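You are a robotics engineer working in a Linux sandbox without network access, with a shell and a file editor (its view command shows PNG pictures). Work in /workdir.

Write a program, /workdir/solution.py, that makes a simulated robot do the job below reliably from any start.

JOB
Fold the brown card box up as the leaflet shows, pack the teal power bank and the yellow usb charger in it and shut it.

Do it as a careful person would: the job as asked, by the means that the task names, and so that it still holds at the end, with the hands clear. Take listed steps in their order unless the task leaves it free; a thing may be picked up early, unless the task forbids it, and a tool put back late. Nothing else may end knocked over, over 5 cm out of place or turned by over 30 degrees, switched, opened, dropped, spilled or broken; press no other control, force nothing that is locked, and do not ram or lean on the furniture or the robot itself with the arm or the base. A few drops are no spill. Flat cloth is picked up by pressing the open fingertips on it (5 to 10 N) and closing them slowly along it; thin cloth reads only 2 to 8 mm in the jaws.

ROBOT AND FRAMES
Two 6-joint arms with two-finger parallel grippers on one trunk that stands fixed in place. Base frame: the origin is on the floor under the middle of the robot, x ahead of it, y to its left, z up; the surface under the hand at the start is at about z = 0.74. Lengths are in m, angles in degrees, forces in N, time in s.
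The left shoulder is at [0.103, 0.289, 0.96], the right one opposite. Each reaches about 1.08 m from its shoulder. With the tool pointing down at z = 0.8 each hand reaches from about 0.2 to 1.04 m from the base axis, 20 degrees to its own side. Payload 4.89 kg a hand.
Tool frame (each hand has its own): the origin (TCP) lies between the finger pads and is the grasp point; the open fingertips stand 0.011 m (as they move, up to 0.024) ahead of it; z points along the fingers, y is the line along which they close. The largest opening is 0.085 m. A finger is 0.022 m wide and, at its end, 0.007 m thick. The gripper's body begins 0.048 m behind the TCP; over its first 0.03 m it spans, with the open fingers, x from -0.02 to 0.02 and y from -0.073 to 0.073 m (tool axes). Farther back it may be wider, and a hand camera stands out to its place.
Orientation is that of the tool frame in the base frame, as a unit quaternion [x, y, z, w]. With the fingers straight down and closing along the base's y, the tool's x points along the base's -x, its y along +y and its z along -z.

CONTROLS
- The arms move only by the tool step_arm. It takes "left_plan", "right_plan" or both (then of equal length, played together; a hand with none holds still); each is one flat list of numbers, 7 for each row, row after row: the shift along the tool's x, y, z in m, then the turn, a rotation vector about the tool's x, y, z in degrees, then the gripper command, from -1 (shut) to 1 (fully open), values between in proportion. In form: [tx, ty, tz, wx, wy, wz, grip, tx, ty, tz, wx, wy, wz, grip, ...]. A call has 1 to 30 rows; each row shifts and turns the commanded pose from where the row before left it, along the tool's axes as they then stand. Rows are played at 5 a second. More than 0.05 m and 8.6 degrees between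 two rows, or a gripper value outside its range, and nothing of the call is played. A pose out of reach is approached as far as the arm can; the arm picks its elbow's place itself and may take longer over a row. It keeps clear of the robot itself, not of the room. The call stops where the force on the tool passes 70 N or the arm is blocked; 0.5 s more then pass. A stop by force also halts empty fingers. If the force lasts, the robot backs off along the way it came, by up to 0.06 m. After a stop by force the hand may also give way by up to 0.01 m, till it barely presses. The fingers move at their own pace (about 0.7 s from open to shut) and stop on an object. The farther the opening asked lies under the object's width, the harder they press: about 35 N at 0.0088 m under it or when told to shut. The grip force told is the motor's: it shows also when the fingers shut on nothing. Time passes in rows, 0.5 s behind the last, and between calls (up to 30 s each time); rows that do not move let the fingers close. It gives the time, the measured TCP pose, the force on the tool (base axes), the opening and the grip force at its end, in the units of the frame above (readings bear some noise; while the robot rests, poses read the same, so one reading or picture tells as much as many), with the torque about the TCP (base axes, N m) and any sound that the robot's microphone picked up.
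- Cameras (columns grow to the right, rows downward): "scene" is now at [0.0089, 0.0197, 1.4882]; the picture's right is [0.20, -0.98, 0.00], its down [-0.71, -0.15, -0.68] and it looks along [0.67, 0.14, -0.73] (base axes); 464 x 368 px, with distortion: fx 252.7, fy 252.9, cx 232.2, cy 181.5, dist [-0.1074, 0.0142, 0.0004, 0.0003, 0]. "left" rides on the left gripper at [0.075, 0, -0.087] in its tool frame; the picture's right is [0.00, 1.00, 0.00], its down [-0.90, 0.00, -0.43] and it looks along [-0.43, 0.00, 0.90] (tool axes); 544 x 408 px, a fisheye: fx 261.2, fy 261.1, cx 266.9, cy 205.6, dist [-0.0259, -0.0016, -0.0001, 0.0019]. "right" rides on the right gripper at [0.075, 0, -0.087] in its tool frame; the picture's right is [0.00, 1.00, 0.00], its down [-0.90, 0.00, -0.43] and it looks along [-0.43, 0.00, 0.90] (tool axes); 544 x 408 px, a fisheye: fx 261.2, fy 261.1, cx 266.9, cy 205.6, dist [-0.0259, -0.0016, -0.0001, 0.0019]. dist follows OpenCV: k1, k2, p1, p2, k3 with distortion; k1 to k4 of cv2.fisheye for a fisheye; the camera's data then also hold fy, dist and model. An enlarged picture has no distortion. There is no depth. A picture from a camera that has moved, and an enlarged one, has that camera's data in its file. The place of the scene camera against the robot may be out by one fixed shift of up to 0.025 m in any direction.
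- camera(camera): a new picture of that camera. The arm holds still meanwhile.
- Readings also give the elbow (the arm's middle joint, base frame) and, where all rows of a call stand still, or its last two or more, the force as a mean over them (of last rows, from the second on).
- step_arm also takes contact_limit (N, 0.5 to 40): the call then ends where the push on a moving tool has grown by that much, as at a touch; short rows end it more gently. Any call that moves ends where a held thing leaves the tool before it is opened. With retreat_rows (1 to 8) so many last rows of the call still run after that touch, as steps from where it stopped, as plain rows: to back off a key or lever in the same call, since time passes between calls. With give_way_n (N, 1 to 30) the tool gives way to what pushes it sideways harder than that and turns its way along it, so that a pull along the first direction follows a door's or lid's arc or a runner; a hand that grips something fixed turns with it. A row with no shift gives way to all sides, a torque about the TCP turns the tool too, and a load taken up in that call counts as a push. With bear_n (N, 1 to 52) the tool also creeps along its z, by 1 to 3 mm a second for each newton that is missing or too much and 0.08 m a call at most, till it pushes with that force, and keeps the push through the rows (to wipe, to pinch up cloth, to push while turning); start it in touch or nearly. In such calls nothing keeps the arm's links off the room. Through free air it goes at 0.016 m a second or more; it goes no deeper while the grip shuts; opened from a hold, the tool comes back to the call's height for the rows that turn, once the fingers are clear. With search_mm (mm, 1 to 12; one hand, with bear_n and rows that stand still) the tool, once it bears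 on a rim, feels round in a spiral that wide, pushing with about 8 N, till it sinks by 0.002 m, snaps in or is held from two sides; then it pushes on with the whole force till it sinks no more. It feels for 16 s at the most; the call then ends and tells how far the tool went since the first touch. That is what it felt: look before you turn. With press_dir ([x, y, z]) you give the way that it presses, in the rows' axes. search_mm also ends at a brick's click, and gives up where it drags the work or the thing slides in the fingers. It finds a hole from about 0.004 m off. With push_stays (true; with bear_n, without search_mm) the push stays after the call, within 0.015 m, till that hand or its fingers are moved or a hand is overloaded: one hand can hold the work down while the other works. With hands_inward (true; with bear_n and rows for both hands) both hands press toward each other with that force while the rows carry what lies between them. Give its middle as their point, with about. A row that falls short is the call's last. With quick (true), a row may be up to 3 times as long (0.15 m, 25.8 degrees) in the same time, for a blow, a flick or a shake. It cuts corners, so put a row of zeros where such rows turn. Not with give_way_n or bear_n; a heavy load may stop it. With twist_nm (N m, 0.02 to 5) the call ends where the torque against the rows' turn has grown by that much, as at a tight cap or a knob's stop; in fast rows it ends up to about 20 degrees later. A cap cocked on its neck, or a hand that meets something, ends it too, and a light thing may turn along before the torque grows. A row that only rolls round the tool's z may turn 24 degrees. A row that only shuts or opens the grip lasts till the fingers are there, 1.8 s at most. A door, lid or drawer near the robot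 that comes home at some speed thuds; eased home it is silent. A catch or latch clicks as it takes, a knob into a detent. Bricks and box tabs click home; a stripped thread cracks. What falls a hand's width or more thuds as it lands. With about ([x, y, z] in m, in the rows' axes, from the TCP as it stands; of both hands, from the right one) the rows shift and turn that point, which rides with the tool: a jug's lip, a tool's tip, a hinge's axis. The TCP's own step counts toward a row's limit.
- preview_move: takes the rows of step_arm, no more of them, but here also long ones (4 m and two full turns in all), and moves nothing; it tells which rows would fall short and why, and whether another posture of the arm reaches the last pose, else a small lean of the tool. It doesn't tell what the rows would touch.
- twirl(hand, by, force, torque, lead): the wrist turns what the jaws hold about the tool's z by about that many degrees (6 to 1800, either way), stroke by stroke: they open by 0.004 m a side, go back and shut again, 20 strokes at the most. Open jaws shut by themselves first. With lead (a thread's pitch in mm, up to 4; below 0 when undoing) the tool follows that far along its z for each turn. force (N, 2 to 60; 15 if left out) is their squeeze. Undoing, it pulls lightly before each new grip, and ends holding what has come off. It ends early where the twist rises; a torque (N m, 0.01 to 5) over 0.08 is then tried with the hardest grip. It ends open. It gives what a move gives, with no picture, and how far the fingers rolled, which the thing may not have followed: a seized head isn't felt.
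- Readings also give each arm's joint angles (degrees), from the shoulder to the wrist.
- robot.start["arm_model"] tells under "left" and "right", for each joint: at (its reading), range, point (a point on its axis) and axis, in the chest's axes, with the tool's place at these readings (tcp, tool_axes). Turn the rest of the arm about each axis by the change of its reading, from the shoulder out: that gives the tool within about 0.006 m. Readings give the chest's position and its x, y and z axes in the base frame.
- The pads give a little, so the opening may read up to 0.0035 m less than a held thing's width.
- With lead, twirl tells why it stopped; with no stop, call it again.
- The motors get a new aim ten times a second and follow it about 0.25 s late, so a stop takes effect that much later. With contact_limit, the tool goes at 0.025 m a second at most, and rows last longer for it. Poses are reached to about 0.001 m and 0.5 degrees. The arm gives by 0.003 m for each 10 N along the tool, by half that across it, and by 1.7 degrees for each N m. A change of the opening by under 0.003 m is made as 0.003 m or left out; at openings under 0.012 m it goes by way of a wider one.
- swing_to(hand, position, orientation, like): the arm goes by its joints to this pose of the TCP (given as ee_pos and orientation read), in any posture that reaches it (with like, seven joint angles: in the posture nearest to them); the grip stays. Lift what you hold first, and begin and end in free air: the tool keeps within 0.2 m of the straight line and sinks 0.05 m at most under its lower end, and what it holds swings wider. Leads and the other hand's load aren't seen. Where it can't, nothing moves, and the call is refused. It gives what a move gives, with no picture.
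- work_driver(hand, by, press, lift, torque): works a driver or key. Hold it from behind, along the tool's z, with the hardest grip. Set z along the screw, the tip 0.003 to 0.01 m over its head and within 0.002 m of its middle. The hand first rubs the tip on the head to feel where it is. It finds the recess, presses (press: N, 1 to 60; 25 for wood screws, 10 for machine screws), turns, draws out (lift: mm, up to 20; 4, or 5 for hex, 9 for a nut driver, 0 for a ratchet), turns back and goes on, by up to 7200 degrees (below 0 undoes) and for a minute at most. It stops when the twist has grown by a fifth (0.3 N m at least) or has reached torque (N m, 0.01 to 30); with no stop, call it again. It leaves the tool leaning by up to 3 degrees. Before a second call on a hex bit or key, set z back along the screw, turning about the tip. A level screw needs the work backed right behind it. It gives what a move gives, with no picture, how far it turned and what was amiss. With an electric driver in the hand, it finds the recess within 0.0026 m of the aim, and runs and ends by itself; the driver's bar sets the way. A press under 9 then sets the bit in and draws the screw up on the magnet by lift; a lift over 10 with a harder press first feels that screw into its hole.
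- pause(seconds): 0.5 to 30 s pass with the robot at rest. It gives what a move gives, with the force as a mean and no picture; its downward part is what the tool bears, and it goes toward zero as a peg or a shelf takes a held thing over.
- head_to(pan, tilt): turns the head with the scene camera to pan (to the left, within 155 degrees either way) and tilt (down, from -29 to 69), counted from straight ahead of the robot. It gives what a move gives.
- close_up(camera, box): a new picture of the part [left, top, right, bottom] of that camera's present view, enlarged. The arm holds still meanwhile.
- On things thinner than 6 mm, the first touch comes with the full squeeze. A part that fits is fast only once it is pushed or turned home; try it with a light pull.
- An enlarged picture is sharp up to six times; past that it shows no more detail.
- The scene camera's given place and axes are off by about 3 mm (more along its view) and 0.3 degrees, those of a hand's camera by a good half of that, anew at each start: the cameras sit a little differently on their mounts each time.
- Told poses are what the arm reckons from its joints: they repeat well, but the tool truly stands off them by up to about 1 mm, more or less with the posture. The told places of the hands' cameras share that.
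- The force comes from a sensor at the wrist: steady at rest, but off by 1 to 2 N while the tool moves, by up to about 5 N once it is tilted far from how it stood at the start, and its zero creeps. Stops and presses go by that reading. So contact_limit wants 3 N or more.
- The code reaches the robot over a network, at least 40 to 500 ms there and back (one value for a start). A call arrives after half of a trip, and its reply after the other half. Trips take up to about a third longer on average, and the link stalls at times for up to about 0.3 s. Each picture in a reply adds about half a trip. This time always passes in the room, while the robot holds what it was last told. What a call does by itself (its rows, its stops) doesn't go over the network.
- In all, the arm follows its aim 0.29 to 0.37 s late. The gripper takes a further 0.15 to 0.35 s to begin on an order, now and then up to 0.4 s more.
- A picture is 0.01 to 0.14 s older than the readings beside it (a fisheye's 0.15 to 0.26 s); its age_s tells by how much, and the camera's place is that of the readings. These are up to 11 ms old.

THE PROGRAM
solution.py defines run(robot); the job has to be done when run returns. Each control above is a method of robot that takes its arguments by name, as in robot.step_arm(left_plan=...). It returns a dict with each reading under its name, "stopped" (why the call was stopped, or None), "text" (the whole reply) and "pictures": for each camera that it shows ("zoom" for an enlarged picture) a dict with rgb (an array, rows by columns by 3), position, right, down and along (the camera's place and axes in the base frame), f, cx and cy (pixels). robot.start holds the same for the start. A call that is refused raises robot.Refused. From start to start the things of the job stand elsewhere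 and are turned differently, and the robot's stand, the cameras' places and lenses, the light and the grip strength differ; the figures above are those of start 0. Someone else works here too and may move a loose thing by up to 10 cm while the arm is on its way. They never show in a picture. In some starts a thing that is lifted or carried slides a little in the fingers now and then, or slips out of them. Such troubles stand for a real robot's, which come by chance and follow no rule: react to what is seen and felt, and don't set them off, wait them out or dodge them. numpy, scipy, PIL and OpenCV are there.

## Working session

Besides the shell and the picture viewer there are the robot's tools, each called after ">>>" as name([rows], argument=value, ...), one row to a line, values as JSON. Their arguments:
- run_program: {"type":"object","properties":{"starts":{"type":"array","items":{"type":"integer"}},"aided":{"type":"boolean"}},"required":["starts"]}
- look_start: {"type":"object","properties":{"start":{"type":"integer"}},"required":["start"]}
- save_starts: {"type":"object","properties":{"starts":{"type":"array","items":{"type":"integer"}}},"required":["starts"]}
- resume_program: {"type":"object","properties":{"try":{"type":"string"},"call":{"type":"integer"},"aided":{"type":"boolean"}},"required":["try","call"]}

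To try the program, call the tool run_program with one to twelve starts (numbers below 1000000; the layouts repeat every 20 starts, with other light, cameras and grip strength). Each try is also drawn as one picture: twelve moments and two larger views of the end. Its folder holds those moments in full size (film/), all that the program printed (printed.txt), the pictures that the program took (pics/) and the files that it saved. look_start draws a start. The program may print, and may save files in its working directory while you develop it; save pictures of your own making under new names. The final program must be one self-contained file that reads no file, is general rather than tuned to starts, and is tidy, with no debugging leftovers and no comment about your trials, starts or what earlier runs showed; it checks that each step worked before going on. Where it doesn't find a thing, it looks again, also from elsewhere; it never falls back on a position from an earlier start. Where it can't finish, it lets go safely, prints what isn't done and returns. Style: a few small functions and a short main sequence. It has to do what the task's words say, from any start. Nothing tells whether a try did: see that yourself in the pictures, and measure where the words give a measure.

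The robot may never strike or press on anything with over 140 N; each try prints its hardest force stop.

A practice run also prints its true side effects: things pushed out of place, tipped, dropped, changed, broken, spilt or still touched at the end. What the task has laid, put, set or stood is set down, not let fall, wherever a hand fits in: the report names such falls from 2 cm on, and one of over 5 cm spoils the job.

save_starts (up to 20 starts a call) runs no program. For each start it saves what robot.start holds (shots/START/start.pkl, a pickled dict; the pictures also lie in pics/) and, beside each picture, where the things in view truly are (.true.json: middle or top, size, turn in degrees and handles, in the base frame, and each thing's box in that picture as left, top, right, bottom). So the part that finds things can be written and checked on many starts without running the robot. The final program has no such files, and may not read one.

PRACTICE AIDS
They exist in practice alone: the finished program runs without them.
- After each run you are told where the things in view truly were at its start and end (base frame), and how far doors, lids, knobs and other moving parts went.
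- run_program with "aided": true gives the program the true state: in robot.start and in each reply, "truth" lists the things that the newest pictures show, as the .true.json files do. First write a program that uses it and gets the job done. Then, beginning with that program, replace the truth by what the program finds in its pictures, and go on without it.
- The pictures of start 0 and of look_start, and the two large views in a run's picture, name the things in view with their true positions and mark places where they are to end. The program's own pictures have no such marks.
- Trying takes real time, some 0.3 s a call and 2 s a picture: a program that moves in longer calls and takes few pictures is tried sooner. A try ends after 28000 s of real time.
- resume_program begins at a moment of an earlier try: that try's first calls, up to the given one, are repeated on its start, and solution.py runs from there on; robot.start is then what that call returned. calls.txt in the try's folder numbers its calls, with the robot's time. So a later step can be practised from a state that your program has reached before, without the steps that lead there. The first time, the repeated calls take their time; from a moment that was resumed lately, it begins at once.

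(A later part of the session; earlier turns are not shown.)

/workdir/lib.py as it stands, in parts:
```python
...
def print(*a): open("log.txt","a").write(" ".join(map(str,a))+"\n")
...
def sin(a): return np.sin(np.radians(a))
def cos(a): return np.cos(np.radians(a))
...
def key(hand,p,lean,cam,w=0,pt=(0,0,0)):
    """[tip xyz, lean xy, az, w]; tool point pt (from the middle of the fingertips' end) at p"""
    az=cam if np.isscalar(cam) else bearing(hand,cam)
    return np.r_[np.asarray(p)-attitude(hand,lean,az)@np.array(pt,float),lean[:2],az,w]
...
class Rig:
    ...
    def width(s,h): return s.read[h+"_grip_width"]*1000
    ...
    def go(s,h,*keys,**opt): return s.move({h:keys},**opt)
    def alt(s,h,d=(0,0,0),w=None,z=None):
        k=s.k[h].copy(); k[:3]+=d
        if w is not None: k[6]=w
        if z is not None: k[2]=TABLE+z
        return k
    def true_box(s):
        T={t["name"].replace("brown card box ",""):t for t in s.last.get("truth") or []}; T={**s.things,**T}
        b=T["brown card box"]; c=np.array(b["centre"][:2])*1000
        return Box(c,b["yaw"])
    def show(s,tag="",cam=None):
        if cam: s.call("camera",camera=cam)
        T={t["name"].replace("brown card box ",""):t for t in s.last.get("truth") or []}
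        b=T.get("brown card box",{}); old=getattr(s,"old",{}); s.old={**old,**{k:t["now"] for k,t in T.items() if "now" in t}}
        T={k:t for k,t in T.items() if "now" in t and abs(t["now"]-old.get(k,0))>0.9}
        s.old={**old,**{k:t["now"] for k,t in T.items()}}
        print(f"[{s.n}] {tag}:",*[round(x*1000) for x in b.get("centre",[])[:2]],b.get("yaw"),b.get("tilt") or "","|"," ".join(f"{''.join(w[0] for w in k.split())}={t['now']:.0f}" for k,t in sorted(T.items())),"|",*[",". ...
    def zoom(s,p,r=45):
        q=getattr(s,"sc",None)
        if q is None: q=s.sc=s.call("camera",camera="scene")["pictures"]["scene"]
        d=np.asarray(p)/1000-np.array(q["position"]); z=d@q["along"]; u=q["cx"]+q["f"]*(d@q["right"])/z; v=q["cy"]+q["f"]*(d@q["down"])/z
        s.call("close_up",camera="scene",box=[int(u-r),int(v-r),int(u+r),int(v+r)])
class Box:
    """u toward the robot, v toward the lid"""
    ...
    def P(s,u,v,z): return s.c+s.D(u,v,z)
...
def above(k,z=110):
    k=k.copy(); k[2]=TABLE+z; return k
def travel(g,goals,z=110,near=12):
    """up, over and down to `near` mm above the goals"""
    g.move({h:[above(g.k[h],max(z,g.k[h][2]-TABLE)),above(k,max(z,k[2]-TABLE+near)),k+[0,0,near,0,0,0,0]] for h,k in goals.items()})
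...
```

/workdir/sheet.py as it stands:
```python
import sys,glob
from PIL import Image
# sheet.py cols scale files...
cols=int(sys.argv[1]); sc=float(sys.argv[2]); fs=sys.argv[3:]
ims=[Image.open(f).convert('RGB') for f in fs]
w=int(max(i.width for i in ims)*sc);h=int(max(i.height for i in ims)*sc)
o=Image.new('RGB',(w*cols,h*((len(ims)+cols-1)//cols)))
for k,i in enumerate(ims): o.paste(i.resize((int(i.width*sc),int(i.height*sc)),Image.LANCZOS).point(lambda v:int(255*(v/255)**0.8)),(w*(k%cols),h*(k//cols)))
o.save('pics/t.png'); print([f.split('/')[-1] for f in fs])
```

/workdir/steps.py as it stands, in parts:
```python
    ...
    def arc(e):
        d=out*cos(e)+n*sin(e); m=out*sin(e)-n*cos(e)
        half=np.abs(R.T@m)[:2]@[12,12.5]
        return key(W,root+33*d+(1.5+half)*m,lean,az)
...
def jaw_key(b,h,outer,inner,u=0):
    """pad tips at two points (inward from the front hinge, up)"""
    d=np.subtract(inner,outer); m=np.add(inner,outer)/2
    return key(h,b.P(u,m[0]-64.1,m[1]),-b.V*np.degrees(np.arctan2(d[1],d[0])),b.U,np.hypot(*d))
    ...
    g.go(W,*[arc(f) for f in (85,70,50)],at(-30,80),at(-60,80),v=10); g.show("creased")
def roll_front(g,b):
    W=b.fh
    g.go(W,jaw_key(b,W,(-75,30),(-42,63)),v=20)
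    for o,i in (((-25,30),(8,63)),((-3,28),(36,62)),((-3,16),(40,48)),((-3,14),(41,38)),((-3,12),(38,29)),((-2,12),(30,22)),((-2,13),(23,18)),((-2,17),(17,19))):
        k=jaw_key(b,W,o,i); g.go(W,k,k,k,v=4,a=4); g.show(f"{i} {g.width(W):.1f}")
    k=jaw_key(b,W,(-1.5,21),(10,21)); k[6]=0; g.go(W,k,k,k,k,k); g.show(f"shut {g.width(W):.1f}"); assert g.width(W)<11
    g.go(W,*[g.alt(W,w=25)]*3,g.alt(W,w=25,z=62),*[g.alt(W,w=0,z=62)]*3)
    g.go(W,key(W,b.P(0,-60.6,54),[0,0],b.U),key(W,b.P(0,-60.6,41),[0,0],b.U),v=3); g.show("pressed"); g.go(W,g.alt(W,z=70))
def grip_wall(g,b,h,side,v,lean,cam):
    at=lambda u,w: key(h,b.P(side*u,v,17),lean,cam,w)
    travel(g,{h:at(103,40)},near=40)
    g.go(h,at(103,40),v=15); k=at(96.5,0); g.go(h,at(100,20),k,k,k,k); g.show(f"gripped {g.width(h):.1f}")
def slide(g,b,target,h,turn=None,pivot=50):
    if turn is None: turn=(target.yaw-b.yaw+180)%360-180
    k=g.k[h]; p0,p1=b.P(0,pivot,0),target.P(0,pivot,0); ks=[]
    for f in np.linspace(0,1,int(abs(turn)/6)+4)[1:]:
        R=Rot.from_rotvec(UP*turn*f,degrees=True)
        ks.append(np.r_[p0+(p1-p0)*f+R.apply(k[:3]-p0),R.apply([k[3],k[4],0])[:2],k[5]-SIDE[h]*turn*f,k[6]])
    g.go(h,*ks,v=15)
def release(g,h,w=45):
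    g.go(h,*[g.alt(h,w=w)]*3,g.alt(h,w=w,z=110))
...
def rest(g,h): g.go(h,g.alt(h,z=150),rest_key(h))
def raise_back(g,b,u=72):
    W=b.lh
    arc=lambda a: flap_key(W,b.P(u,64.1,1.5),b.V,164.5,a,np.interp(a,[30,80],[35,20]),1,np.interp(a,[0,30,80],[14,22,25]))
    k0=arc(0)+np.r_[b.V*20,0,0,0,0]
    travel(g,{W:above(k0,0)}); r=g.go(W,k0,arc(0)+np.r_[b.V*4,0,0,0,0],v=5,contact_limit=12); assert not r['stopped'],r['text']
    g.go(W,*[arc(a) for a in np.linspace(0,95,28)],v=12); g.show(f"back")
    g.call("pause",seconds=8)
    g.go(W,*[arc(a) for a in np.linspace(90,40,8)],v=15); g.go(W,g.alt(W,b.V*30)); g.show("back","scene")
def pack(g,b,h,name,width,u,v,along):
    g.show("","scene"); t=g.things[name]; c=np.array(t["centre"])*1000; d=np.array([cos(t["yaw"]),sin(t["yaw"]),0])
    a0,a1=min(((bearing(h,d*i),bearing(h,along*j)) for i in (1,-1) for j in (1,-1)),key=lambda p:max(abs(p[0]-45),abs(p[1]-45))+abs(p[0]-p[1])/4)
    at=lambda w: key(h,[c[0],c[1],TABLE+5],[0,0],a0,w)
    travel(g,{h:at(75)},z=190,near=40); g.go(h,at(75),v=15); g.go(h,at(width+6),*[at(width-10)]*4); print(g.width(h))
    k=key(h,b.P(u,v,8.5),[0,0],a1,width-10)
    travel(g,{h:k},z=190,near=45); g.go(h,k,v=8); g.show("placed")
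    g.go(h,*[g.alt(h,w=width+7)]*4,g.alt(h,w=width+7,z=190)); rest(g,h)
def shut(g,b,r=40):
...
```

View /workdir/pics/leaf.png

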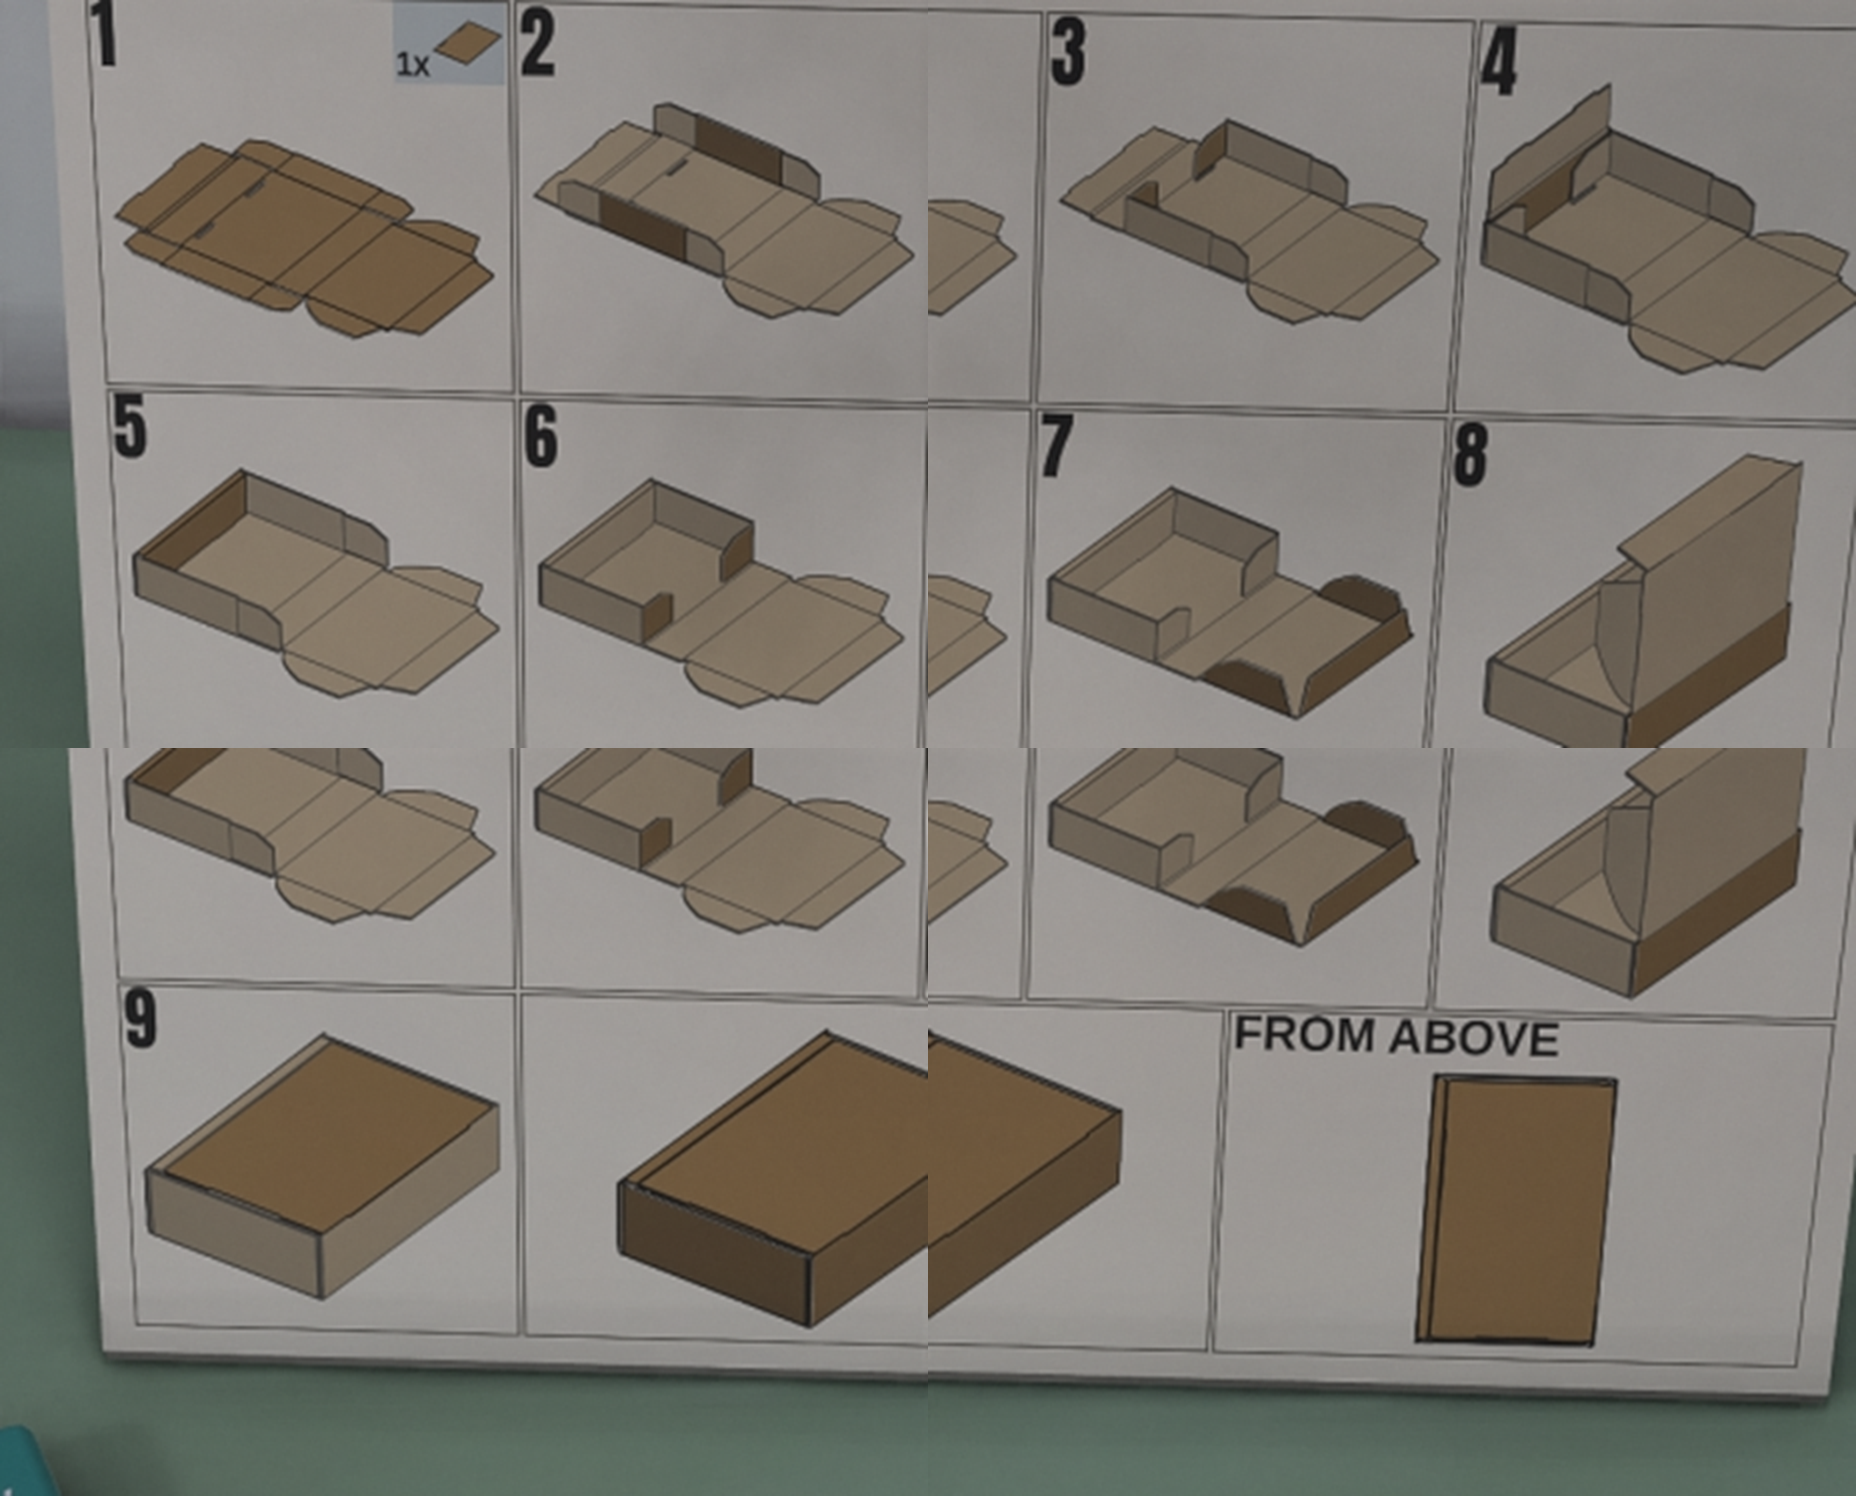

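View /workdir/start0/pics/000_scene.png

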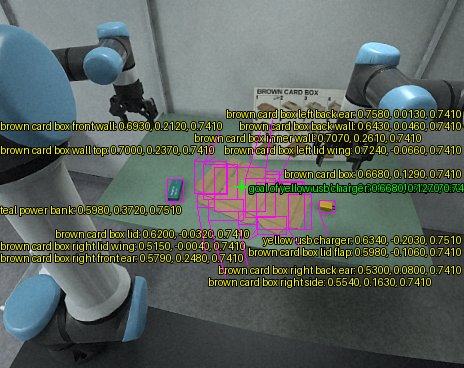

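```bash
cd /workdir; python3 - <<'E'
s=open('steps.py').read()
a=s.index('def roll_front'); b=s.index('def grip_wall')
s=s[:a]+'''def roll_front(g,b):
    W=b.fh
    g.go(W,jaw_key(b,W,(-75,30),(-42,63)),v=20)
    for o,i in (((-25,30),(8,63)),((-3,28),(36,62)),((-3,16),(40,48)),((-3,14),(41,38)),((-3,12),(38,29)),((-2,12),(32,22)),((-2,12),(26,15))):
        k=jaw_key(b,W,o,i); g.go(W,k,k,k,v=4,a=4); g.show(f"{i} {g.width(W):.1f}")
    def rock(lean,gap,w):
        k=jaw_key(b,W,(-2,12),(-2+gap*cos(lean),12+gap*sin(lean))); k[6]=w; return k
    for i in range(4):
        gap=min(g.width(W),24)
        g.go(W,*[rock(-10,gap+4,gap+4)]*2,*[rock(-10,gap,0)]*4,a=4); g.show(f"pinch {g.width(W):.1f}")
        for l in (-4,2,8):
            g.go(W,*[rock(l,g.width(W)-1,0)]*2,a=2); g.show(f"rock {l} {g.width(W):.1f}")
        g.go(W,*[rock(0,g.width(W),0)]*2,a=4); g.show(f"back {g.width(W):.1f}")
        if g.width(W)<11: break
    assert g.width(W)<11
    g.go(W,*[g.alt(W,w=25)]*3,g.alt(W,w=25,z=62),*[g.alt(W,w=0,z=62)]*3)
    g.go(W,key(W,b.P(0,-60.6,54),[0,0],b.U),key(W,b.P(0,-60.6,41),[0,0],b.U),v=3); g.show("pressed"); g.go(W,g.alt(W,z=70))
'''+s[b:]
open('steps.py','w').write(s)
E
./mk e18.py; sed -n 68,74p runs/023_start2/calls.txt | cut -c1-120
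```

```text
68 201.0 s step_arm
69 207.3 s step_arm
70 215.9 s pause
71 219.4 s step_arm
72 220.9 s step_arm
73 224.6 s step_arm
74 227.1 s step_arm
```

>>> resume_program(try="023_start2", call=71, aided=true)

```text
start 2: the program crashed; ended at 485 s after 81 calls; force stops 0; side effects: set box front is still touched; set box inner is still touched; picture: runs/025_start2/film.png
truly, at the start (base frame, m): brown card box middle [0.596, 0.05, 0.741], turned 176.0 degrees; teal power bank middle [0.582, 0.302, 0.751], turned -12.0 degrees; brown card box inside top [0.595, 0.048, 0.743], turned 176.0 degrees; yellow usb charger middle [0.497, -0.273, 0.751], turned 12.0 degrees; brown card box lid flap middle [0.579, -0.195, 0.741], turned to 0.0 degrees (shut 90.0, open 0.0); brown card box lid middle [0.584, -0.118, 0.741], turned to -0.0 degrees (shut 90.0, open 0.0); brown card box inner wall middle [0.605, 0.188, 0.741], turned to 0.0 degrees (shut 90.0, open 0.0); brown card box right lid wing middle [0.475, -0.113, 0.741], turned to 0.0 degrees (shut 90.0, open 0.0); brown card box left lid wing middle [0.692, -0.128, 0.741], turned to 0.0 degrees (shut 90.0, open 0.0); brown card box wall top middle [0.603, 0.162, 0.741], turned to -0.0 degrees (shut 90.0, open 0.0); brown card box left front ear middle [0.72, 0.131, 0.741], turned to -0.0 degrees (shut 90.0, open 0.0); brown card box back wall middle [0.59, -0.037, 0.741], turned to -0.0 degrees (shut 90.0, open 0.0); brown card box front wall middle [0.601, 0.137, 0.741], turned to -0.0 degrees (shut 90.0, open 0.0); brown card box right back ear middle [0.471, -0.028, 0.741], turned to 0.0 degrees (shut 90.0, open 0.0); brown card box left back ear middle [0.708, -0.044, 0.741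], turned to 0.0 degrees (shut 90.0, open 0.0); brown card box right front ear middle [0.483, 0.147, 0.741], turned to -0.0 degrees (shut 90.0, open 0.0)
truly, at the end (base frame, m): brown card box middle [0.475, 0.055, 0.742], turned 180.0 degrees; brown card box inside top [0.475, 0.053, 0.744], turned 180.0 degrees; yellow usb charger middle [0.497, -0.273, 0.751], turned 12.0 degrees; brown card box wall top middle [0.475, 0.115, 0.788], turned to 82.9 degrees (shut 90.0, open 0.0); brown card box inner wall middle [0.475, 0.113, 0.766], turned to 97.7 degrees (shut 90.0, open 0.0); brown card box front wall middle [0.475, 0.119, 0.765], turned to 90.3 degrees (shut 90.0, open 0.0); brown card box right front ear middle [0.407, 0.117, 0.764], turned to 89.8 degrees (shut 90.0, open 0.0); brown card box left front ear middle [0.543, 0.115, 0.766], turned to 89.8 degrees (shut 90.0, open 0.0); brown card box lid flap middle [0.473, -0.186, 0.753], turned to 38.2 degrees (shut 90.0, open 0.0); brown card box right lid wing middle [0.384, -0.115, 0.757], turned to 100.7 degrees (shut 90.0, open 0.0); brown card box right side middle [0.378, 0.056, 0.764], turned to 90.0 degrees (shut 90.0, open 0.0); brown card box left side middle [0.572, 0.054, 0.766], turned to 88.9 degrees (shut 90.0, open 0.0); brown card box lid middle [0.473, -0.113, 0.742], turned to 0.0 degrees (shut 90.0, open 0.0); brown card box right back ear middle [0.403, -0.002, 0.764], turned to 97.2 degrees (shut 90.0, open 0.0); brown card box left back ear middle [0.546, -0.004, 0.766], turned to 96.0 degrees (shut 90.0, open 0.0); brown card box back wall middle [0.474, -0.032, 0.742], turned to 0.1 degrees (shut 90.0, open 0.0)
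truly, parts that move: brown card box lid flap turns from 90 (shut) to 0 (open) degrees: 0 at the start, 0 to 122.6 on the way, 38.2 at the end; brown card box lid turns from 90 (shut) to 0 (open) degrees: -0 at the start, -0.2 to 0.1 on the way, 0 at the end; brown card box inner wall turns from 90 (shut) to 0 (open) degrees: 0 at the start, 0 to 109.1 on the way, 97.7 at the end; brown card box right lid wing turns from 90 (shut) to 0 (open) degrees: 0 at the start, 0 to 167.9 on the way, 100.7 at the end; brown card box left lid wing turns from 90 (shut) to 0 (open) degrees: 0 at the start, 0 to 172 on the way, 103.2 at the end; brown card box wall top turns from 90 (shut) to 0 (open) degrees: -0 at the start, -0 to 97.5 on the way, 82.9 at the end; brown card box left front ear turns from 90 (shut) to 0 (open) degrees: -0 at the start, -0 to 106.7 on the way, 89.8 at the end; brown card box back wall turns from 90 (shut) to 0 (open) degrees: -0 at the start, -0.3 to 0.3 on the way, 0.1 at the end
Traceback (most recent call last):
  File "solution.py", line 279, in run
    grip_front(g,b,b.fh,b.U); g.go(b.fh,g.alt(b.fh,(0,0,-3))); raise_back(g,b)
                                                               ~~~~~~~~~~^^^^^
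  File "solution.py", line 232, in raise_back
    travel(g,{W:above(k0,0)}); r=g.go(W,k0,arc(0)+np.r_[b.V*4,0,0,0,0],v=5,contact_limit=12); assert not r['stopped'],r['text']
                                                                                                     ^^^^^^^^^^^^^^^^
AssertionError: time_s: 484.8
left_ee_pos: [0.475, 0.1158, 0.781]
left_orientation: [0.003, 1.0, 0.008, 0.003]
left_wrist_force: [-0.3, 0.4, 0.6]
left_wrist_torque: [-0.1, 0.0, -0.04]
left_grip_width: 0.0095
left_finger_force: 36.7
left_joint angles: [21.7, 24.5, 0.0, 121.1, 145.6, 91.0, 21.3]
left_elbow: [0.2209, 0.348, 1.347]
right_ee_pos: [0.4019, -0.2252, 0.7696]
right_orientation: [-0.672, 0.677, 0.216, 0.211]
right_wrist_force: [-0.4, -0.1, -1.8]
right_wrist_torque: [0.18, -0.09, -0.05]
right_grip_width: 0.0
right_finger_force: 29.2
right_joint angles: [-13.5, 17.5, 0.0, 148.7, 156.7, 56.1, -106.0]
right_elbow: [0.186, -0.4429, 1.3651]
right joints allow a turn about the tool's z of: [280.0, -70.0]
chest position: [0.0005, -0.0003, 0.9599]
chest axes: [[1.0, 0.0001, -0.0005], [-0.0001, 1.0, 0.0001], [0.0005, -0.0001, 1.0]]
head pan, tilt: [3.9, 52.7]
stopped in row 4 (right hand): the force on the tool changed by as much as was asked; the commanded pose now lies on the row's line, as far along as the tool got
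```

```bash
cd /workdir; cat runs/025_start2/log.txt; tail -22 runs/025_start2/calls.txt | tr '\n' ';'
```

```text
[1] : 472 -49 0.0  | fw=52 iw=6 lfe=84 ls=78 rfe=87 rs=90 wt=46 | -0,1,6 0,1,-2
[3] (8, 63) 47.3: 472 -48 0.0  | fw=77 lfe=86 rfe=89 wt=53 | -0,2,5 -1,-2,-3
[4] (36, 62) 50.5: 472 -48 0.0  | fw=90 iw=8 lfe=104 ls=80 rfe=90 wt=60 | -1,1,7 -1,-2,-1
[5] (40, 48) 54.0: 472 -48 0.0  | iw=12 lfe=107 ls=86 wt=76 | 0,1,5 -2,0,2
[6] (41, 38) 51.2: 472 -48 0.0  | iw=14 lfe=104 ls=92 wt=89 | -0,1,5 1,0,3
[7] (38, 29) 46.0: 472 -48 0.0  | iw=26 lfe=102 wt=85 | 0,0,6 -1,3,12
[8] (32, 22) 36.0: 472 -49 0.0  | fw=88 iw=36 lfe=90 ls=90 wt=97 | -1,-1,6 -0,2,2
[9] (26, 15) 28.8: 472 -49 0.0  | iw=50 | -1,-1,6 -1,3,4
[10] pinch 14.7: 472 -44 -1.0  | fw=91 iw=108 wt=72 | 1,7,5 -2,-11,9
[11] rock -4 10.0: 472 -48 0.0  |  | 0,2,6 0,0,4
[12] rock 2 9.5: 471 -51 0.0  | iw=109 wt=71 | -4,-4,6 4,7,-0
[13] rock 8 11.5: 471 -51 1.0 2 | wt=69 | -4,-7,11 2,9,-1
[14] back 9.2: 471 -50 0.0  | iw=106 wt=74 | -1,-3,4 2,1,-0
  [16] ['heard: click, click']
[16] pressed: 472 -49 0.0  | iw=97 ls=89 wt=82 | 0,-1,4 -5,0,19
[21] gripped 9.5: 472 -50 0.0  | fw=90 iw=98 | -1,-0,-0 0,-0,0
[25] ear over: 530 -50 0.0  | lbe=162 | -0,0,0 -0,-0,2
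[28] ear: 530 -50 0.0  | lbe=96 | -0,0,-0 0,-0,0
[31] ear over: 530 -50 0.0  | rbe=163 | -1,0,1 0,-0,-1
[34] ear: 530 -50 0.0  | rbe=97 | -1,-0,-1 -0,-0,-1
[39] held: 530 -50 0.0  | iw=97 | -0,-0,0 -4,-2,17
[42] wing over: 530 -50 0.0  | llw=170 | -2,0,4 -0,-0,16
[44] wing: 530 -50 0.0  | llw=103 | 0,0,0 -1,-0,16
[48] gripped 9.5: 530 -51 0.0  | iw=98 | -0,0,0 0,0,1
[53] turned: 532 48 180.0  | iw=97 | -0,-0,-0 -0,1,-0
[56] held: 532 48 180.0  |  | -5,2,20 0,0,0
[59] wing over: 533 47 -180.0  | rlw=168 | -2,2,20 -3,-0,2
[61] wing: 533 47 -180.0  | rlw=101 | -1,1,20 0,-0,-0
[65] gripped 9.5: 532 48 -180.0  | iw=98 | -1,-0,1 -0,1,-0
[70] held: 472 48 -180.0  | iw=96 | -5,2,21 0,0,-0
[73] flap over: 472 48 -180.0  | lf=122 | -4,1,22 -2,-4,1
[75] flap: 472 48 180.0  | lf=71 | -5,2,22 -0,-0,-1
[78] gripped 9.5: 472 47 -180.0  | iw=98 wt=83 | -1,0,1 -0,0,-1
131 418.3 s pause;132 422.2 s step_arm;133 427.9 s step_arm;134 432.8 s step_arm;135 434.1 s step_arm;136 436.4 s step_arm;137 438.3 s step_arm;138 440.8 s step_arm;139 445.4 s step_arm;140 446.9 s step_arm;141 447.0 s camera;142 451.8 s step_arm;143 454.5 s step_arm;144 460.8 s step_arm;145 466.4 s pause;146 471.1 s step_arm;147 476.6 s step_arm;148 477.9 s step_arm;149 480.3 s step_arm;150 481.2 s step_arm;151 483.5 s step_arm;152 484.8 s step_arm;
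```

```bash
cd /workdir; cut -c1-250 runs/022_start2/printed.txt | sed -e 's/lfe=[0-9]* //; s/rfe=[0-9]* //; s/ls=[0-9]* //; s/rs=[0-9]* //' | tail -32; cat runs/022_start2/solution.py | tail -32
```

```text
[1] : [0.53, 0.049, 0.742] -180.0  | fw=89 iw=98 llw=103 lf=103 rbe=96 rlw=103 wt=81 | F [-0.5 -0.6  0. ] [ 0.1  0.5 -0.9]
[4] gripped 9.5: [0.53, 0.049, 0.742] -180.0  | fw=90 iw=100 lbe=96 llw=103 rbe=96 rlw=103 wt=81 | F [-0.6  0.6  0.3] [0.6 0.3 0.3]
[9] back (0, 30): [0.472, 0.05, 0.743] 180.0 1 | bw=18 fw=90 iw=100 lbe=96 l=13 lf=103 rbe=96 rlw=103 wt=81 | F [-1.6  2.   6. ] [ 0.  -1.5 -2.5]
[10] back (35, 60): [0.472, 0.05, 0.742] 180.0 1 | bw=50 fw=90 iw=100 lbe=96 l=12 lf=103 rbe=96 rlw=103 wt=81 | F [0.5 1.2 3.8] [-0.3 -1.8 -1.4]
[11] back (65, 80): [0.472, 0.05, 0.741] 180.0  | bw=85 fw=90 iw=100 lbe=96 l=-9 lf=103 rbe=96 rlw=103 wt=81 | F [1.3 3.  4.5] [-4.8 -7.8 23.1]
[12] back (82, 95): [0.471, 0.049, 0.742] 180.0  | bw=91 fw=90 iw=100 lbe=96 l=6 lf=103 rbe=96 rlw=103 wt=81 | F [-0.2  1.8  4.3] [-0.8 -1.9 -1. ]
[16] back: [0.471, 0.049, 0.742] 180.0  | bw=46 fw=90 iw=100 lbe=96 l=1 lf=103 rbe=96 rlw=103 wt=81 | F [-2.   0.   4.1] [-0.3  0.8 -2.2]
[19] open: [0.56, 0.049, 0.742] 180.0  | bw=46 fw=89 iw=99 lbe=96 lf=103 rbe=96 rlw=103 wt=80 | F [-0.8 -0.3 -0.3] [-0.2  0.7 -1.9]
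[23] held: [0.56, 0.049, 0.742] 180.0  | bw=46 fw=90 iw=99 lbe=96 lf=103 rbe=96 rlw=103 wt=80 | F [-4.4 -1.2 20.2] [-0.4  1.  -2. ]
[25] upright: [0.56, 0.049, 0.742] 180.0  | bw=88 fw=90 iw=99 llw=103 l=5 lf=103 rbe=96 rlw=103 wt=80 | F [-3.3 -1.8 20. ] [-0.4 -0.8 -1.3]
[26] phi 15: [0.56, 0.049, 0.743] 180.0 1 | bw=91 fw=90 iw=99 llw=103 l=14 lf=103 rbe=96 rlw=103 wt=80 | F [-3.6 -0.1 20.6] [ 1.  -1.9 -0.4]
[27] phi 30: [0.561, 0.049, 0.744] 180.0 2 | bw=91 fw=90 iw=99 llw=103 l=29 lf=103 rbe=96 rlw=103 wt=80 | F [-3.5  0.8 20.3] [ 1.2 -1.5 -0.1]
[28] phi 45: [0.561, 0.049, 0.744] 180.0 2 | bw=91 fw=90 iw=99 llw=103 l=44 lf=103 rbe=96 rlw=103 wt=80 | F [-3.3  0.7 20.6] [ 0.6 -1.8 -0.1]
[29] phi 55: [0.561, 0.049, 0.743] 180.0 1 | bw=91 fw=90 iw=99 llw=103 l=54 lf=103 rbe=96 rlw=103 wt=80 | F [-2.5 -0.1 19.9] [ 0.2 -1.9 -0.1]
[32] phi 62: [0.561, 0.056, 0.741] 180.0  | bw=91 fw=89 iw=99 llw=103 l=60 lf=103 rbe=96 rlw=103 wt=80 | F [-0.4 -1.1  0.6] [ 0.4 -1.   0.8]
[33] phi 68: [0.561, 0.057, 0.741] 180.0  | bw=91 fw=89 iw=99 llw=103 l=66 lf=103 rbe=96 rlw=103 wt=80 | F [-0.6 -1.2  0.6] [-0.7 -0.6  0.7]
[34] phi 72: [0.561, 0.058, 0.741] 180.0  | bw=91 fw=89 iw=99 llw=103 l=70 lf=103 rbe=96 rlw=103 wt=80 | F [-0.9 -0.9  0.6] [-0.2 -1.3  0.4]
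[35] phi 76: [0.561, 0.058, 0.741] 180.0  | bw=91 fw=89 iw=99 llw=103 l=74 lf=103 rbe=96 rlw=103 wt=80 | F [-0.6 -1.1  0.7] [ 0.1 -0.9  0.8]
[36] phi 80: [0.561, 0.058, 0.741] 180.0  | bw=91 fw=89 iw=99 llw=103 l=78 lf=103 rbe=96 rlw=103 wt=80 | F [-0.9 -0.9  0.7] [ 0.3 -0.4  0.8]
[37] phi 84: [0.561, 0.059, 0.741] -180.0  | bw=91 fw=89 iw=99 llw=103 l=82 lf=103 rbe=96 rlw=103 wt=80 | F [-0.8 -1.1  0.5] [-0.2 -1.   0.6]
[38] phi 87: [0.561, 0.059, 0.741] -180.0  | bw=91 fw=89 iw=99 llw=103 l=86 lf=103 rbe=96 rlw=103 wt=80 | F [-0.7 -1.3  0.5] [0.5 0.1 1. ]
[39] phi 90: [0.561, 0.059, 0.741] -180.0  | bw=91 fw=89 iw=99 llw=103 l=89 lf=103 rbe=96 rlw=103 wt=80 | F [-0.5 -1.   0.6] [-0.6 -0.1  2.4]
[40] phi 92: [0.561, 0.059, 0.741] -180.0  | bw=91 fw=89 iw=99 llw=103 l=91 lf=103 rbe=96 rlw=103 wt=80 | F [-0.6 -1.3  0.7] [-0.7 -0.4  2.6]
[41] phi 94: [0.561, 0.059, 0.741] -180.0  | bw=91 fw=89 iw=99 llw=103 l=93 lf=103 rbe=96 rlw=103 wt=80 | F [-0.8 -0.9  0.9] [-1.5 -1.2  4.5]
[44] phi 90: [0.561, 0.059, 0.741] -180.0  | bw=90 fw=89 iw=99 llw=103 l=90 lf=103 rbe=96 rlw=103 wt=80 | F [-0.7 -0.9  0.6] [ 0.  -0.4  0.2]
[45] phi 86: [0.561, 0.06, 0.741] -180.0  | bw=90 fw=89 iw=99 llw=103 l=86 lf=103 rbe=96 rlw=103 wt=80 | F [-0.7 -0.8  0.8] [ 0.4 -0.1 -0.4]
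[46] phi 80: [0.561, 0.061, 0.741] -180.0  | bw=87 fw=89 iw=99 llw=103 l=82 lf=103 rbe=94 rlw=103 wt=80 | F [-1.1 -1.   0.7] [-0.3 -0.5 -0.2]
[47] phi 70: [0.561, 0.062, 0.742] -180.0  | bw=85 fw=89 iw=99 llw=103 l=74 lf=103 rbe=91 rlw=103 wt=80 | F [-0.8 -1.1  0.7] [-0.2  0.4 -0.9]
[49] free: [0.561, 0.065, 0.741] -180.0  | fw=89 iw=99 lbe=89 llw=103 l=56 lf=103 rbe=89 rlw=103 wt=80 | F [-0.8 -1.1  0.4] [ 0.2  0.1 -1.5]
    W=b.lh
    arc=lambda a: flap_key(W,b.P(u,64.1,1.5),b.V,164.5,a,np.interp(a,[30,80],[35,15]),1,np.interp(a,[0,30,80],[14,25,50]))
    k0=arc(0)+np.r_[b.V*20,0,0,0,0]
    travel(g,{W:above(k0,0)}); r=g.go(W,k0,arc(0)+np.r_[b.V*4,0,0,0,0],v=5,contact_limit=12); assert not r['stopped'],r['text']
    for r in ((0,30),(35,60),(65,80),(82,95)):
        g.go(W,*[arc(a) for a in np.linspace(*r,7)],v=12); g.show(f"back {r}")
    g.call("pause",seconds=8)
    g.go(W,*[arc(a) for a in np.linspace(90,40,8)],v=15); g.go(W,g.alt(W,b.V*30)); g.show("back","scene")
def shut(g,b):
    H,W=b.fh,b.lh
    k=key(H,b.P(0,-60.5+3,48+2),-b.V*35,b.U)
    travel(g,{H:k}); press(g,H,18); g.show("held")
    at=lambda v,z,lean=15: key(W,b.P(0,v+64.1,z),b.V*lean,b.U)
    g.go(W,at(150,90),v=25)
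    g.go(W,*[at(140*cos(a)+7*sin(a),140*sin(a)-7*cos(a)-2,np.interp(a,[45,90],[40,15])) for a in np.linspace(45,90,8)],v=12); g.show("upright")
    arc=lambda f,r=97: at(-r*sin(f)+6*cos(f),43+r*cos(f)+6*sin(f),np.interp(f,[0,60],[15,5]))
    for f in (15,30,45,55):
        g.go(W,arc(f-7),arc(f),v=8); g.show(f"phi {f}")
    g.go(H,g.alt(H,-b.V*0+UP*15),g.alt(H,-b.V*60+UP*15)); g.zoom(b.P(0,0,50))
    for f in (62,68,72,76,80,84,87,90,92,94):
        g.go(W,arc(f),v=4); g.show(f"phi {f}")
    g.zoom(b.P(0,0,50)); g.call("pause",seconds=10)
    for f in (90,86,80,70):
        g.go(W,arc(f),v=4); g.show(f"phi {f}")
    g.go(W,g.alt(W,z=200)); g.show("free","scene"); g.zoom(b.P(0,0,50))
XE=430
def run(robot):
    g=Rig(robot); g.show("","scene"); b=g.true_box()
    grip_front(g,b,b.fh,b.U); slide(g,b,Box([XE+42,b.c[1]],b.yaw),b.fh); g.go(b.fh,g.alt(b.fh,(0,0,-3))); b=g.true_box()
    raise_back(g,b)
    t=Box([XE+130,b.c[1]],b.yaw); slide(g,b,t,b.fh); release(g,b.fh,35); g.show("open","scene"); g.zoom(t.P(0,40,50)); b=g.true_box()
    shut(g,b)
```

View /workdir/pics/blank.png

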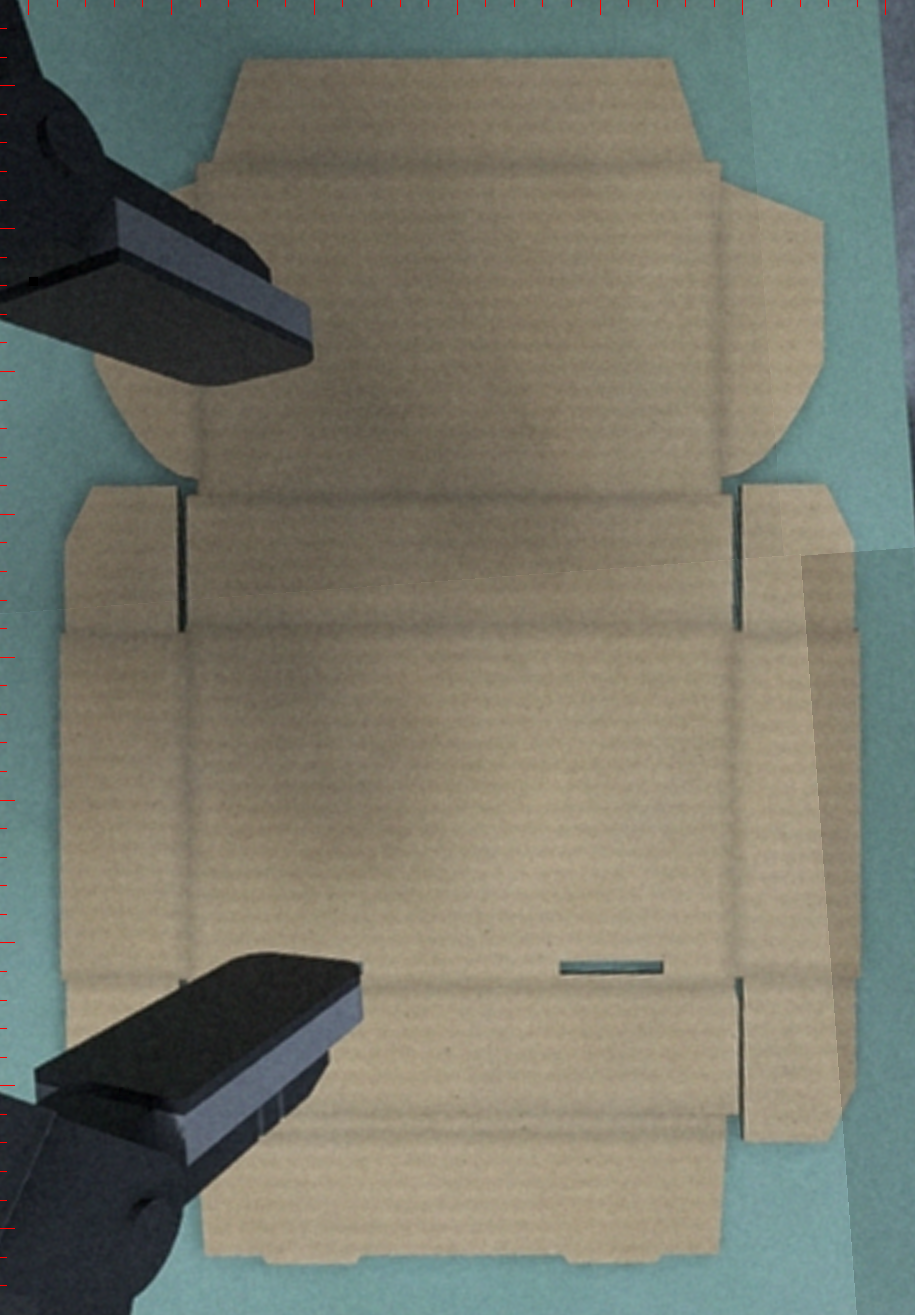

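```bash
cd /workdir; python3 - <<'E'
s=open('steps.py').read()
s=s.replace("""    k0=arc(0)+np.r_[b.V*20,0,0,0,0]
    travel(g,{W:above(k0,0)}); r=g.go(W,k0,arc(0)+np.r_[b.V*4""","""    k0=arc(0)+np.r_[b.V*36,0,0,0,0]
    travel(g,{W:above(k0,0)}); r=g.go(W,k0,arc(0)+np.r_[b.V*4""")
a=s.index('    for i in range(4):\n        gap'); b=s.index('    assert g.width(W)<11')
s=s[:a]+'''    for i in range(4):
        gap=min(g.width(W),24)
        g.go(W,*[rock(-10,gap+4,gap+4)]*2,*[rock(-10,gap,0)]*4,a=4); g.show(f"pinch {g.width(W):.1f}")
        for l in (-5,-1):
            g.go(W,*[rock(l,g.width(W)-1,0)]*2,a=2); g.show(f"rock {l} {g.width(W):.1f}")
        if g.width(W)<11: break
'''+s[b:]
open('steps.py','w').write(s)
E
cat > e19.py <<'E'
XE=430
def run(robot):
    g=Rig(robot); g.show('','scene'); b=g.true_box(); g.k[b.fh][6]=0; raise_back(g,b)
    t=Box([XE+130,b.c[1]],b.yaw); slide(g,b,t,b.fh); release(g,b.fh,35); rest(g,b.fh); rest(g,b.lh); g.show("open","scene"); b=g.true_box()
    pack(g,b,"left","teal power bank",44,-30,0,b.U); pack(g,b,"right","yellow usb charger",33,56,0,b.V)
    g.show("packed","scene"); g.zoom(b.P(0,0,50)); print("SHUT at",g.n)
    shut(g,g.true_box())
E
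./mk e19.py
```

```text
(no output)
```

>>> resume_program(try="025_start2", call=150, aided=true)

```text
start 2: the program ran to its end; ended at 641 s after 62 calls; force stops 0; side effects: none; picture: runs/026_start2/film.png
truly, at the start (base frame, m): brown card box middle [0.596, 0.05, 0.741], turned 176.0 degrees; teal power bank middle [0.582, 0.302, 0.751], turned -12.0 degrees; brown card box inside top [0.595, 0.048, 0.743], turned 176.0 degrees; yellow usb charger middle [0.497, -0.273, 0.751], turned 12.0 degrees; brown card box lid flap middle [0.579, -0.195, 0.741], turned to 0.0 degrees (shut 90.0, open 0.0); brown card box lid middle [0.584, -0.118, 0.741], turned to -0.0 degrees (shut 90.0, open 0.0); brown card box inner wall middle [0.605, 0.188, 0.741], turned to 0.0 degrees (shut 90.0, open 0.0); brown card box right lid wing middle [0.475, -0.113, 0.741], turned to 0.0 degrees (shut 90.0, open 0.0); brown card box left lid wing middle [0.692, -0.128, 0.741], turned to 0.0 degrees (shut 90.0, open 0.0); brown card box wall top middle [0.603, 0.162, 0.741], turned to -0.0 degrees (shut 90.0, open 0.0); brown card box left front ear middle [0.72, 0.131, 0.741], turned to -0.0 degrees (shut 90.0, open 0.0); brown card box back wall middle [0.59, -0.037, 0.741], turned to -0.0 degrees (shut 90.0, open 0.0); brown card box front wall middle [0.601, 0.137, 0.741], turned to -0.0 degrees (shut 90.0, open 0.0); brown card box right back ear middle [0.471, -0.028, 0.741], turned to 0.0 degrees (shut 90.0, open 0.0); brown card box left back ear middle [0.708, -0.044, 0.741], turned to 0.0 degrees (shut 90.0, open 0.0); brown card box right front ear middle [0.483, 0.147, 0.741], turned to -0.0 degrees (shut 90.0, open 0.0)
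truly, at the end (base frame, m): brown card box middle [0.561, 0.054, 0.741], turned -180.0 degrees; teal power bank middle [0.592, 0.053, 0.754], turned 0.0 degrees; brown card box inside top [0.561, 0.052, 0.743], turned -180.0 degrees; yellow usb charger middle [0.505, 0.054, 0.754], turned 90.0 degrees; brown card box wall top middle [0.561, 0.115, 0.787], turned to 87.9 degrees (shut 90.0, open 0.0); brown card box front wall middle [0.561, 0.118, 0.764], turned to 89.3 degrees (shut 90.0, open 0.0); brown card box lid flap middle [0.561, 0.003, 0.9], turned to 53.4 degrees (shut 90.0, open 0.0); brown card box inner wall middle [0.561, 0.111, 0.765], turned to 91.1 degrees (shut 90.0, open 0.0); brown card box right front ear middle [0.493, 0.114, 0.764], turned to 89.6 degrees (shut 90.0, open 0.0); brown card box left front ear middle [0.629, 0.115, 0.764], turned to 89.6 degrees (shut 90.0, open 0.0); brown card box lid middle [0.561, -0.026, 0.835], turned to 50.2 degrees (shut 90.0, open 0.0); brown card box right side middle [0.465, 0.053, 0.764], turned to 89.9 degrees (shut 90.0, open 0.0); brown card box left side middle [0.658, 0.054, 0.764], turned to 89.1 degrees (shut 90.0, open 0.0); brown card box right lid wing middle [0.472, -0.01, 0.834], turned to 100.6 degrees (shut 90.0, open 0.0); brown card box right back ear middle [0.49, -0.005, 0.764], turned to 96.1 degrees (shut 90.0, open 0.0); brown card box left back ear middle [0.633, -0.006, 0.764], turned to 92.6 degrees (shut 90.0, open 0.0)
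truly, parts that move: brown card box lid flap turns from 90 (shut) to 0 (open) degrees: 0 at the start, 0 to 122.6 on the way, 53.4 at the end; brown card box lid turns from 90 (shut) to 0 (open) degrees: -0 at the start, -0 to 85 on the way, 50.2 at the end; brown card box inner wall turns from 90 (shut) to 0 (open) degrees: 0 at the start, 0 to 109.1 on the way, 91.1 at the end; brown card box right lid wing turns from 90 (shut) to 0 (open) degrees: 0 at the start, 0 to 167.9 on the way, 100.6 at the end; brown card box left lid wing turns from 90 (shut) to 0 (open) degrees: 0 at the start, 0 to 172 on the way, 103.1 at the end; brown card box wall top turns from 90 (shut) to 0 (open) degrees: -0 at the start, -0 to 97.5 on the way, 87.9 at the end; brown card box left front ear turns from 90 (shut) to 0 (open) degrees: -0 at the start, -0 to 106.7 on the way, 89.6 at the end; brown card box back wall turns from 90 (shut) to 0 (open) degrees: -0 at the start, -0.3 to 91.4 on the way, 87.8 at the end
```

```bash
cd /workdir; cat runs/026_start2/log.txt; ls runs/026_start2/pics
```

```text
[1] : 472 47 -180.0  | fw=90 iw=98 lbe=96 lfe=90 ls=89 lf=71 rbe=97 rfe=90 rlw=101 rs=90 wt=83 | -3,1,10 -0,-0,-1
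[4] back: 472 48 180.0 1 | bw=88 l=10 | 0,1,4 0,-1,-1
[8] back: 472 47 -180.0  | l=1 | -2,0,4 -0,0,-2
[13] open: 560 48 -180.0  | bw=45 iw=96 llw=103 | -0,-0,0 1,1,-1
[14] : 560 48 -180.0  |  | -0,-0,0 1,1,-1
44.0
[19] placed: 560 48 -180.0  |  | -1,-0,-0 0,1,-1
[22] : 560 48 -180.0  |  | -1,-0,0 0,1,-1
32.800000000000004
[27] placed: 560 48 -180.0  |  | 0,-1,1 -0,0,-1
[30] packed: 560 48 -180.0  |  | -0,0,0 -0,0,-1
SHUT at 32
[34] held: 560 48 180.0  | iw=93 wt=86 | -6,-2,25 0,-0,-1
[36] upright: 560 48 180.0  | bw=87 iw=91 l=5 wt=88 | -4,-1,24 -1,-1,-2
[37] 42: 560 48 180.0  | bw=91 l=39 | -4,-1,25 0,-2,2
[39] phi 50: 560 49 -180.0  | l=46 | -1,-1,1 -0,-1,2
[40] phi 57: 560 50 -180.0  | l=53 | -0,-1,1 -0,-2,2
[41] phi 63: 560 51 -180.0  | l=58 | -0,-1,1 -1,-2,1
[42] tuck -75 80 63: 560 51 -180.0  |  | -1,-1,1 -1,-1,2
[43] tuck -65 74 63: 560 51 -180.0  |  | -1,-0,1 -0,-1,2
[44] tuck -56 70 63: 560 51 -180.0  |  | -1,-1,1 0,-2,1
[45] tuck -49 69 64: 560 51 -180.0  |  | -0,0,1 -1,-3,3
[47] tuck -48.5 64 68: 560 51 -180.0  | lbe=97 l=59 | -3,3,10 -2,-6,8
[48] tuck -50 59 72: 560 51 -180.0  | lbe=101 rbe=101 | -7,-2,23 -2,-9,10
[49] tuck -51 58 76: 560 51 -180.0  | lbe=105 rbe=105 | -8,-2,26 -4,-13,17
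[50] tuck -52 58 80: 560 51 -180.0  | lbe=108 rbe=108 | -6,-4,25 -4,-13,22
[52] out: 561 53 -180.0  | lbe=98 l=74 lf=57 rbe=98 | -1,-2,1 1,-0,3
[53] phi 86: 561 53 -180.0  | l=81 | -1,-1,1 -1,-2,5
[54] phi 92: 561 53 -180.0  | l=83 lf=48 | -1,-2,1 -3,-3,11
[55] phi 98: 561 53 -180.0  | lbe=99 l=84 lf=38 rbe=99 | -1,-1,1 -4,-4,18
[60] free: 561 54 -180.0  | l=50 lf=53 rbe=96 | -1,-2,2 0,0,-1
[61] later: 561 54 -180.0  |  | -1,-2,2 0,1,-1
189_scene.json
189_scene.png
196_scene.json
196_scene.png
201_scene.json
201_scene.png
202_scene.json
202_scene.png
210_scene.json
210_scene.png
218_scene.json
218_scene.png
219_scene.json
219_scene.png
220_zoom.json
220_zoom.png
235_zoom.json
235_zoom.png
240_zoom.json
240_zoom.png
245_zoom.json
245_zoom.png
249_scene.json
249_scene.png
251_zoom.json
251_zoom.png
```

```bash
cd /workdir; p=runs/026_start2/pics; python3 sheet.py 2 1 $p/220_zoom.png $p/235_zoom.png $p/240_zoom.png $p/245_zoom.png
```

```text
['220_zoom.png', '235_zoom.png', '240_zoom.png', '245_zoom.png']
```

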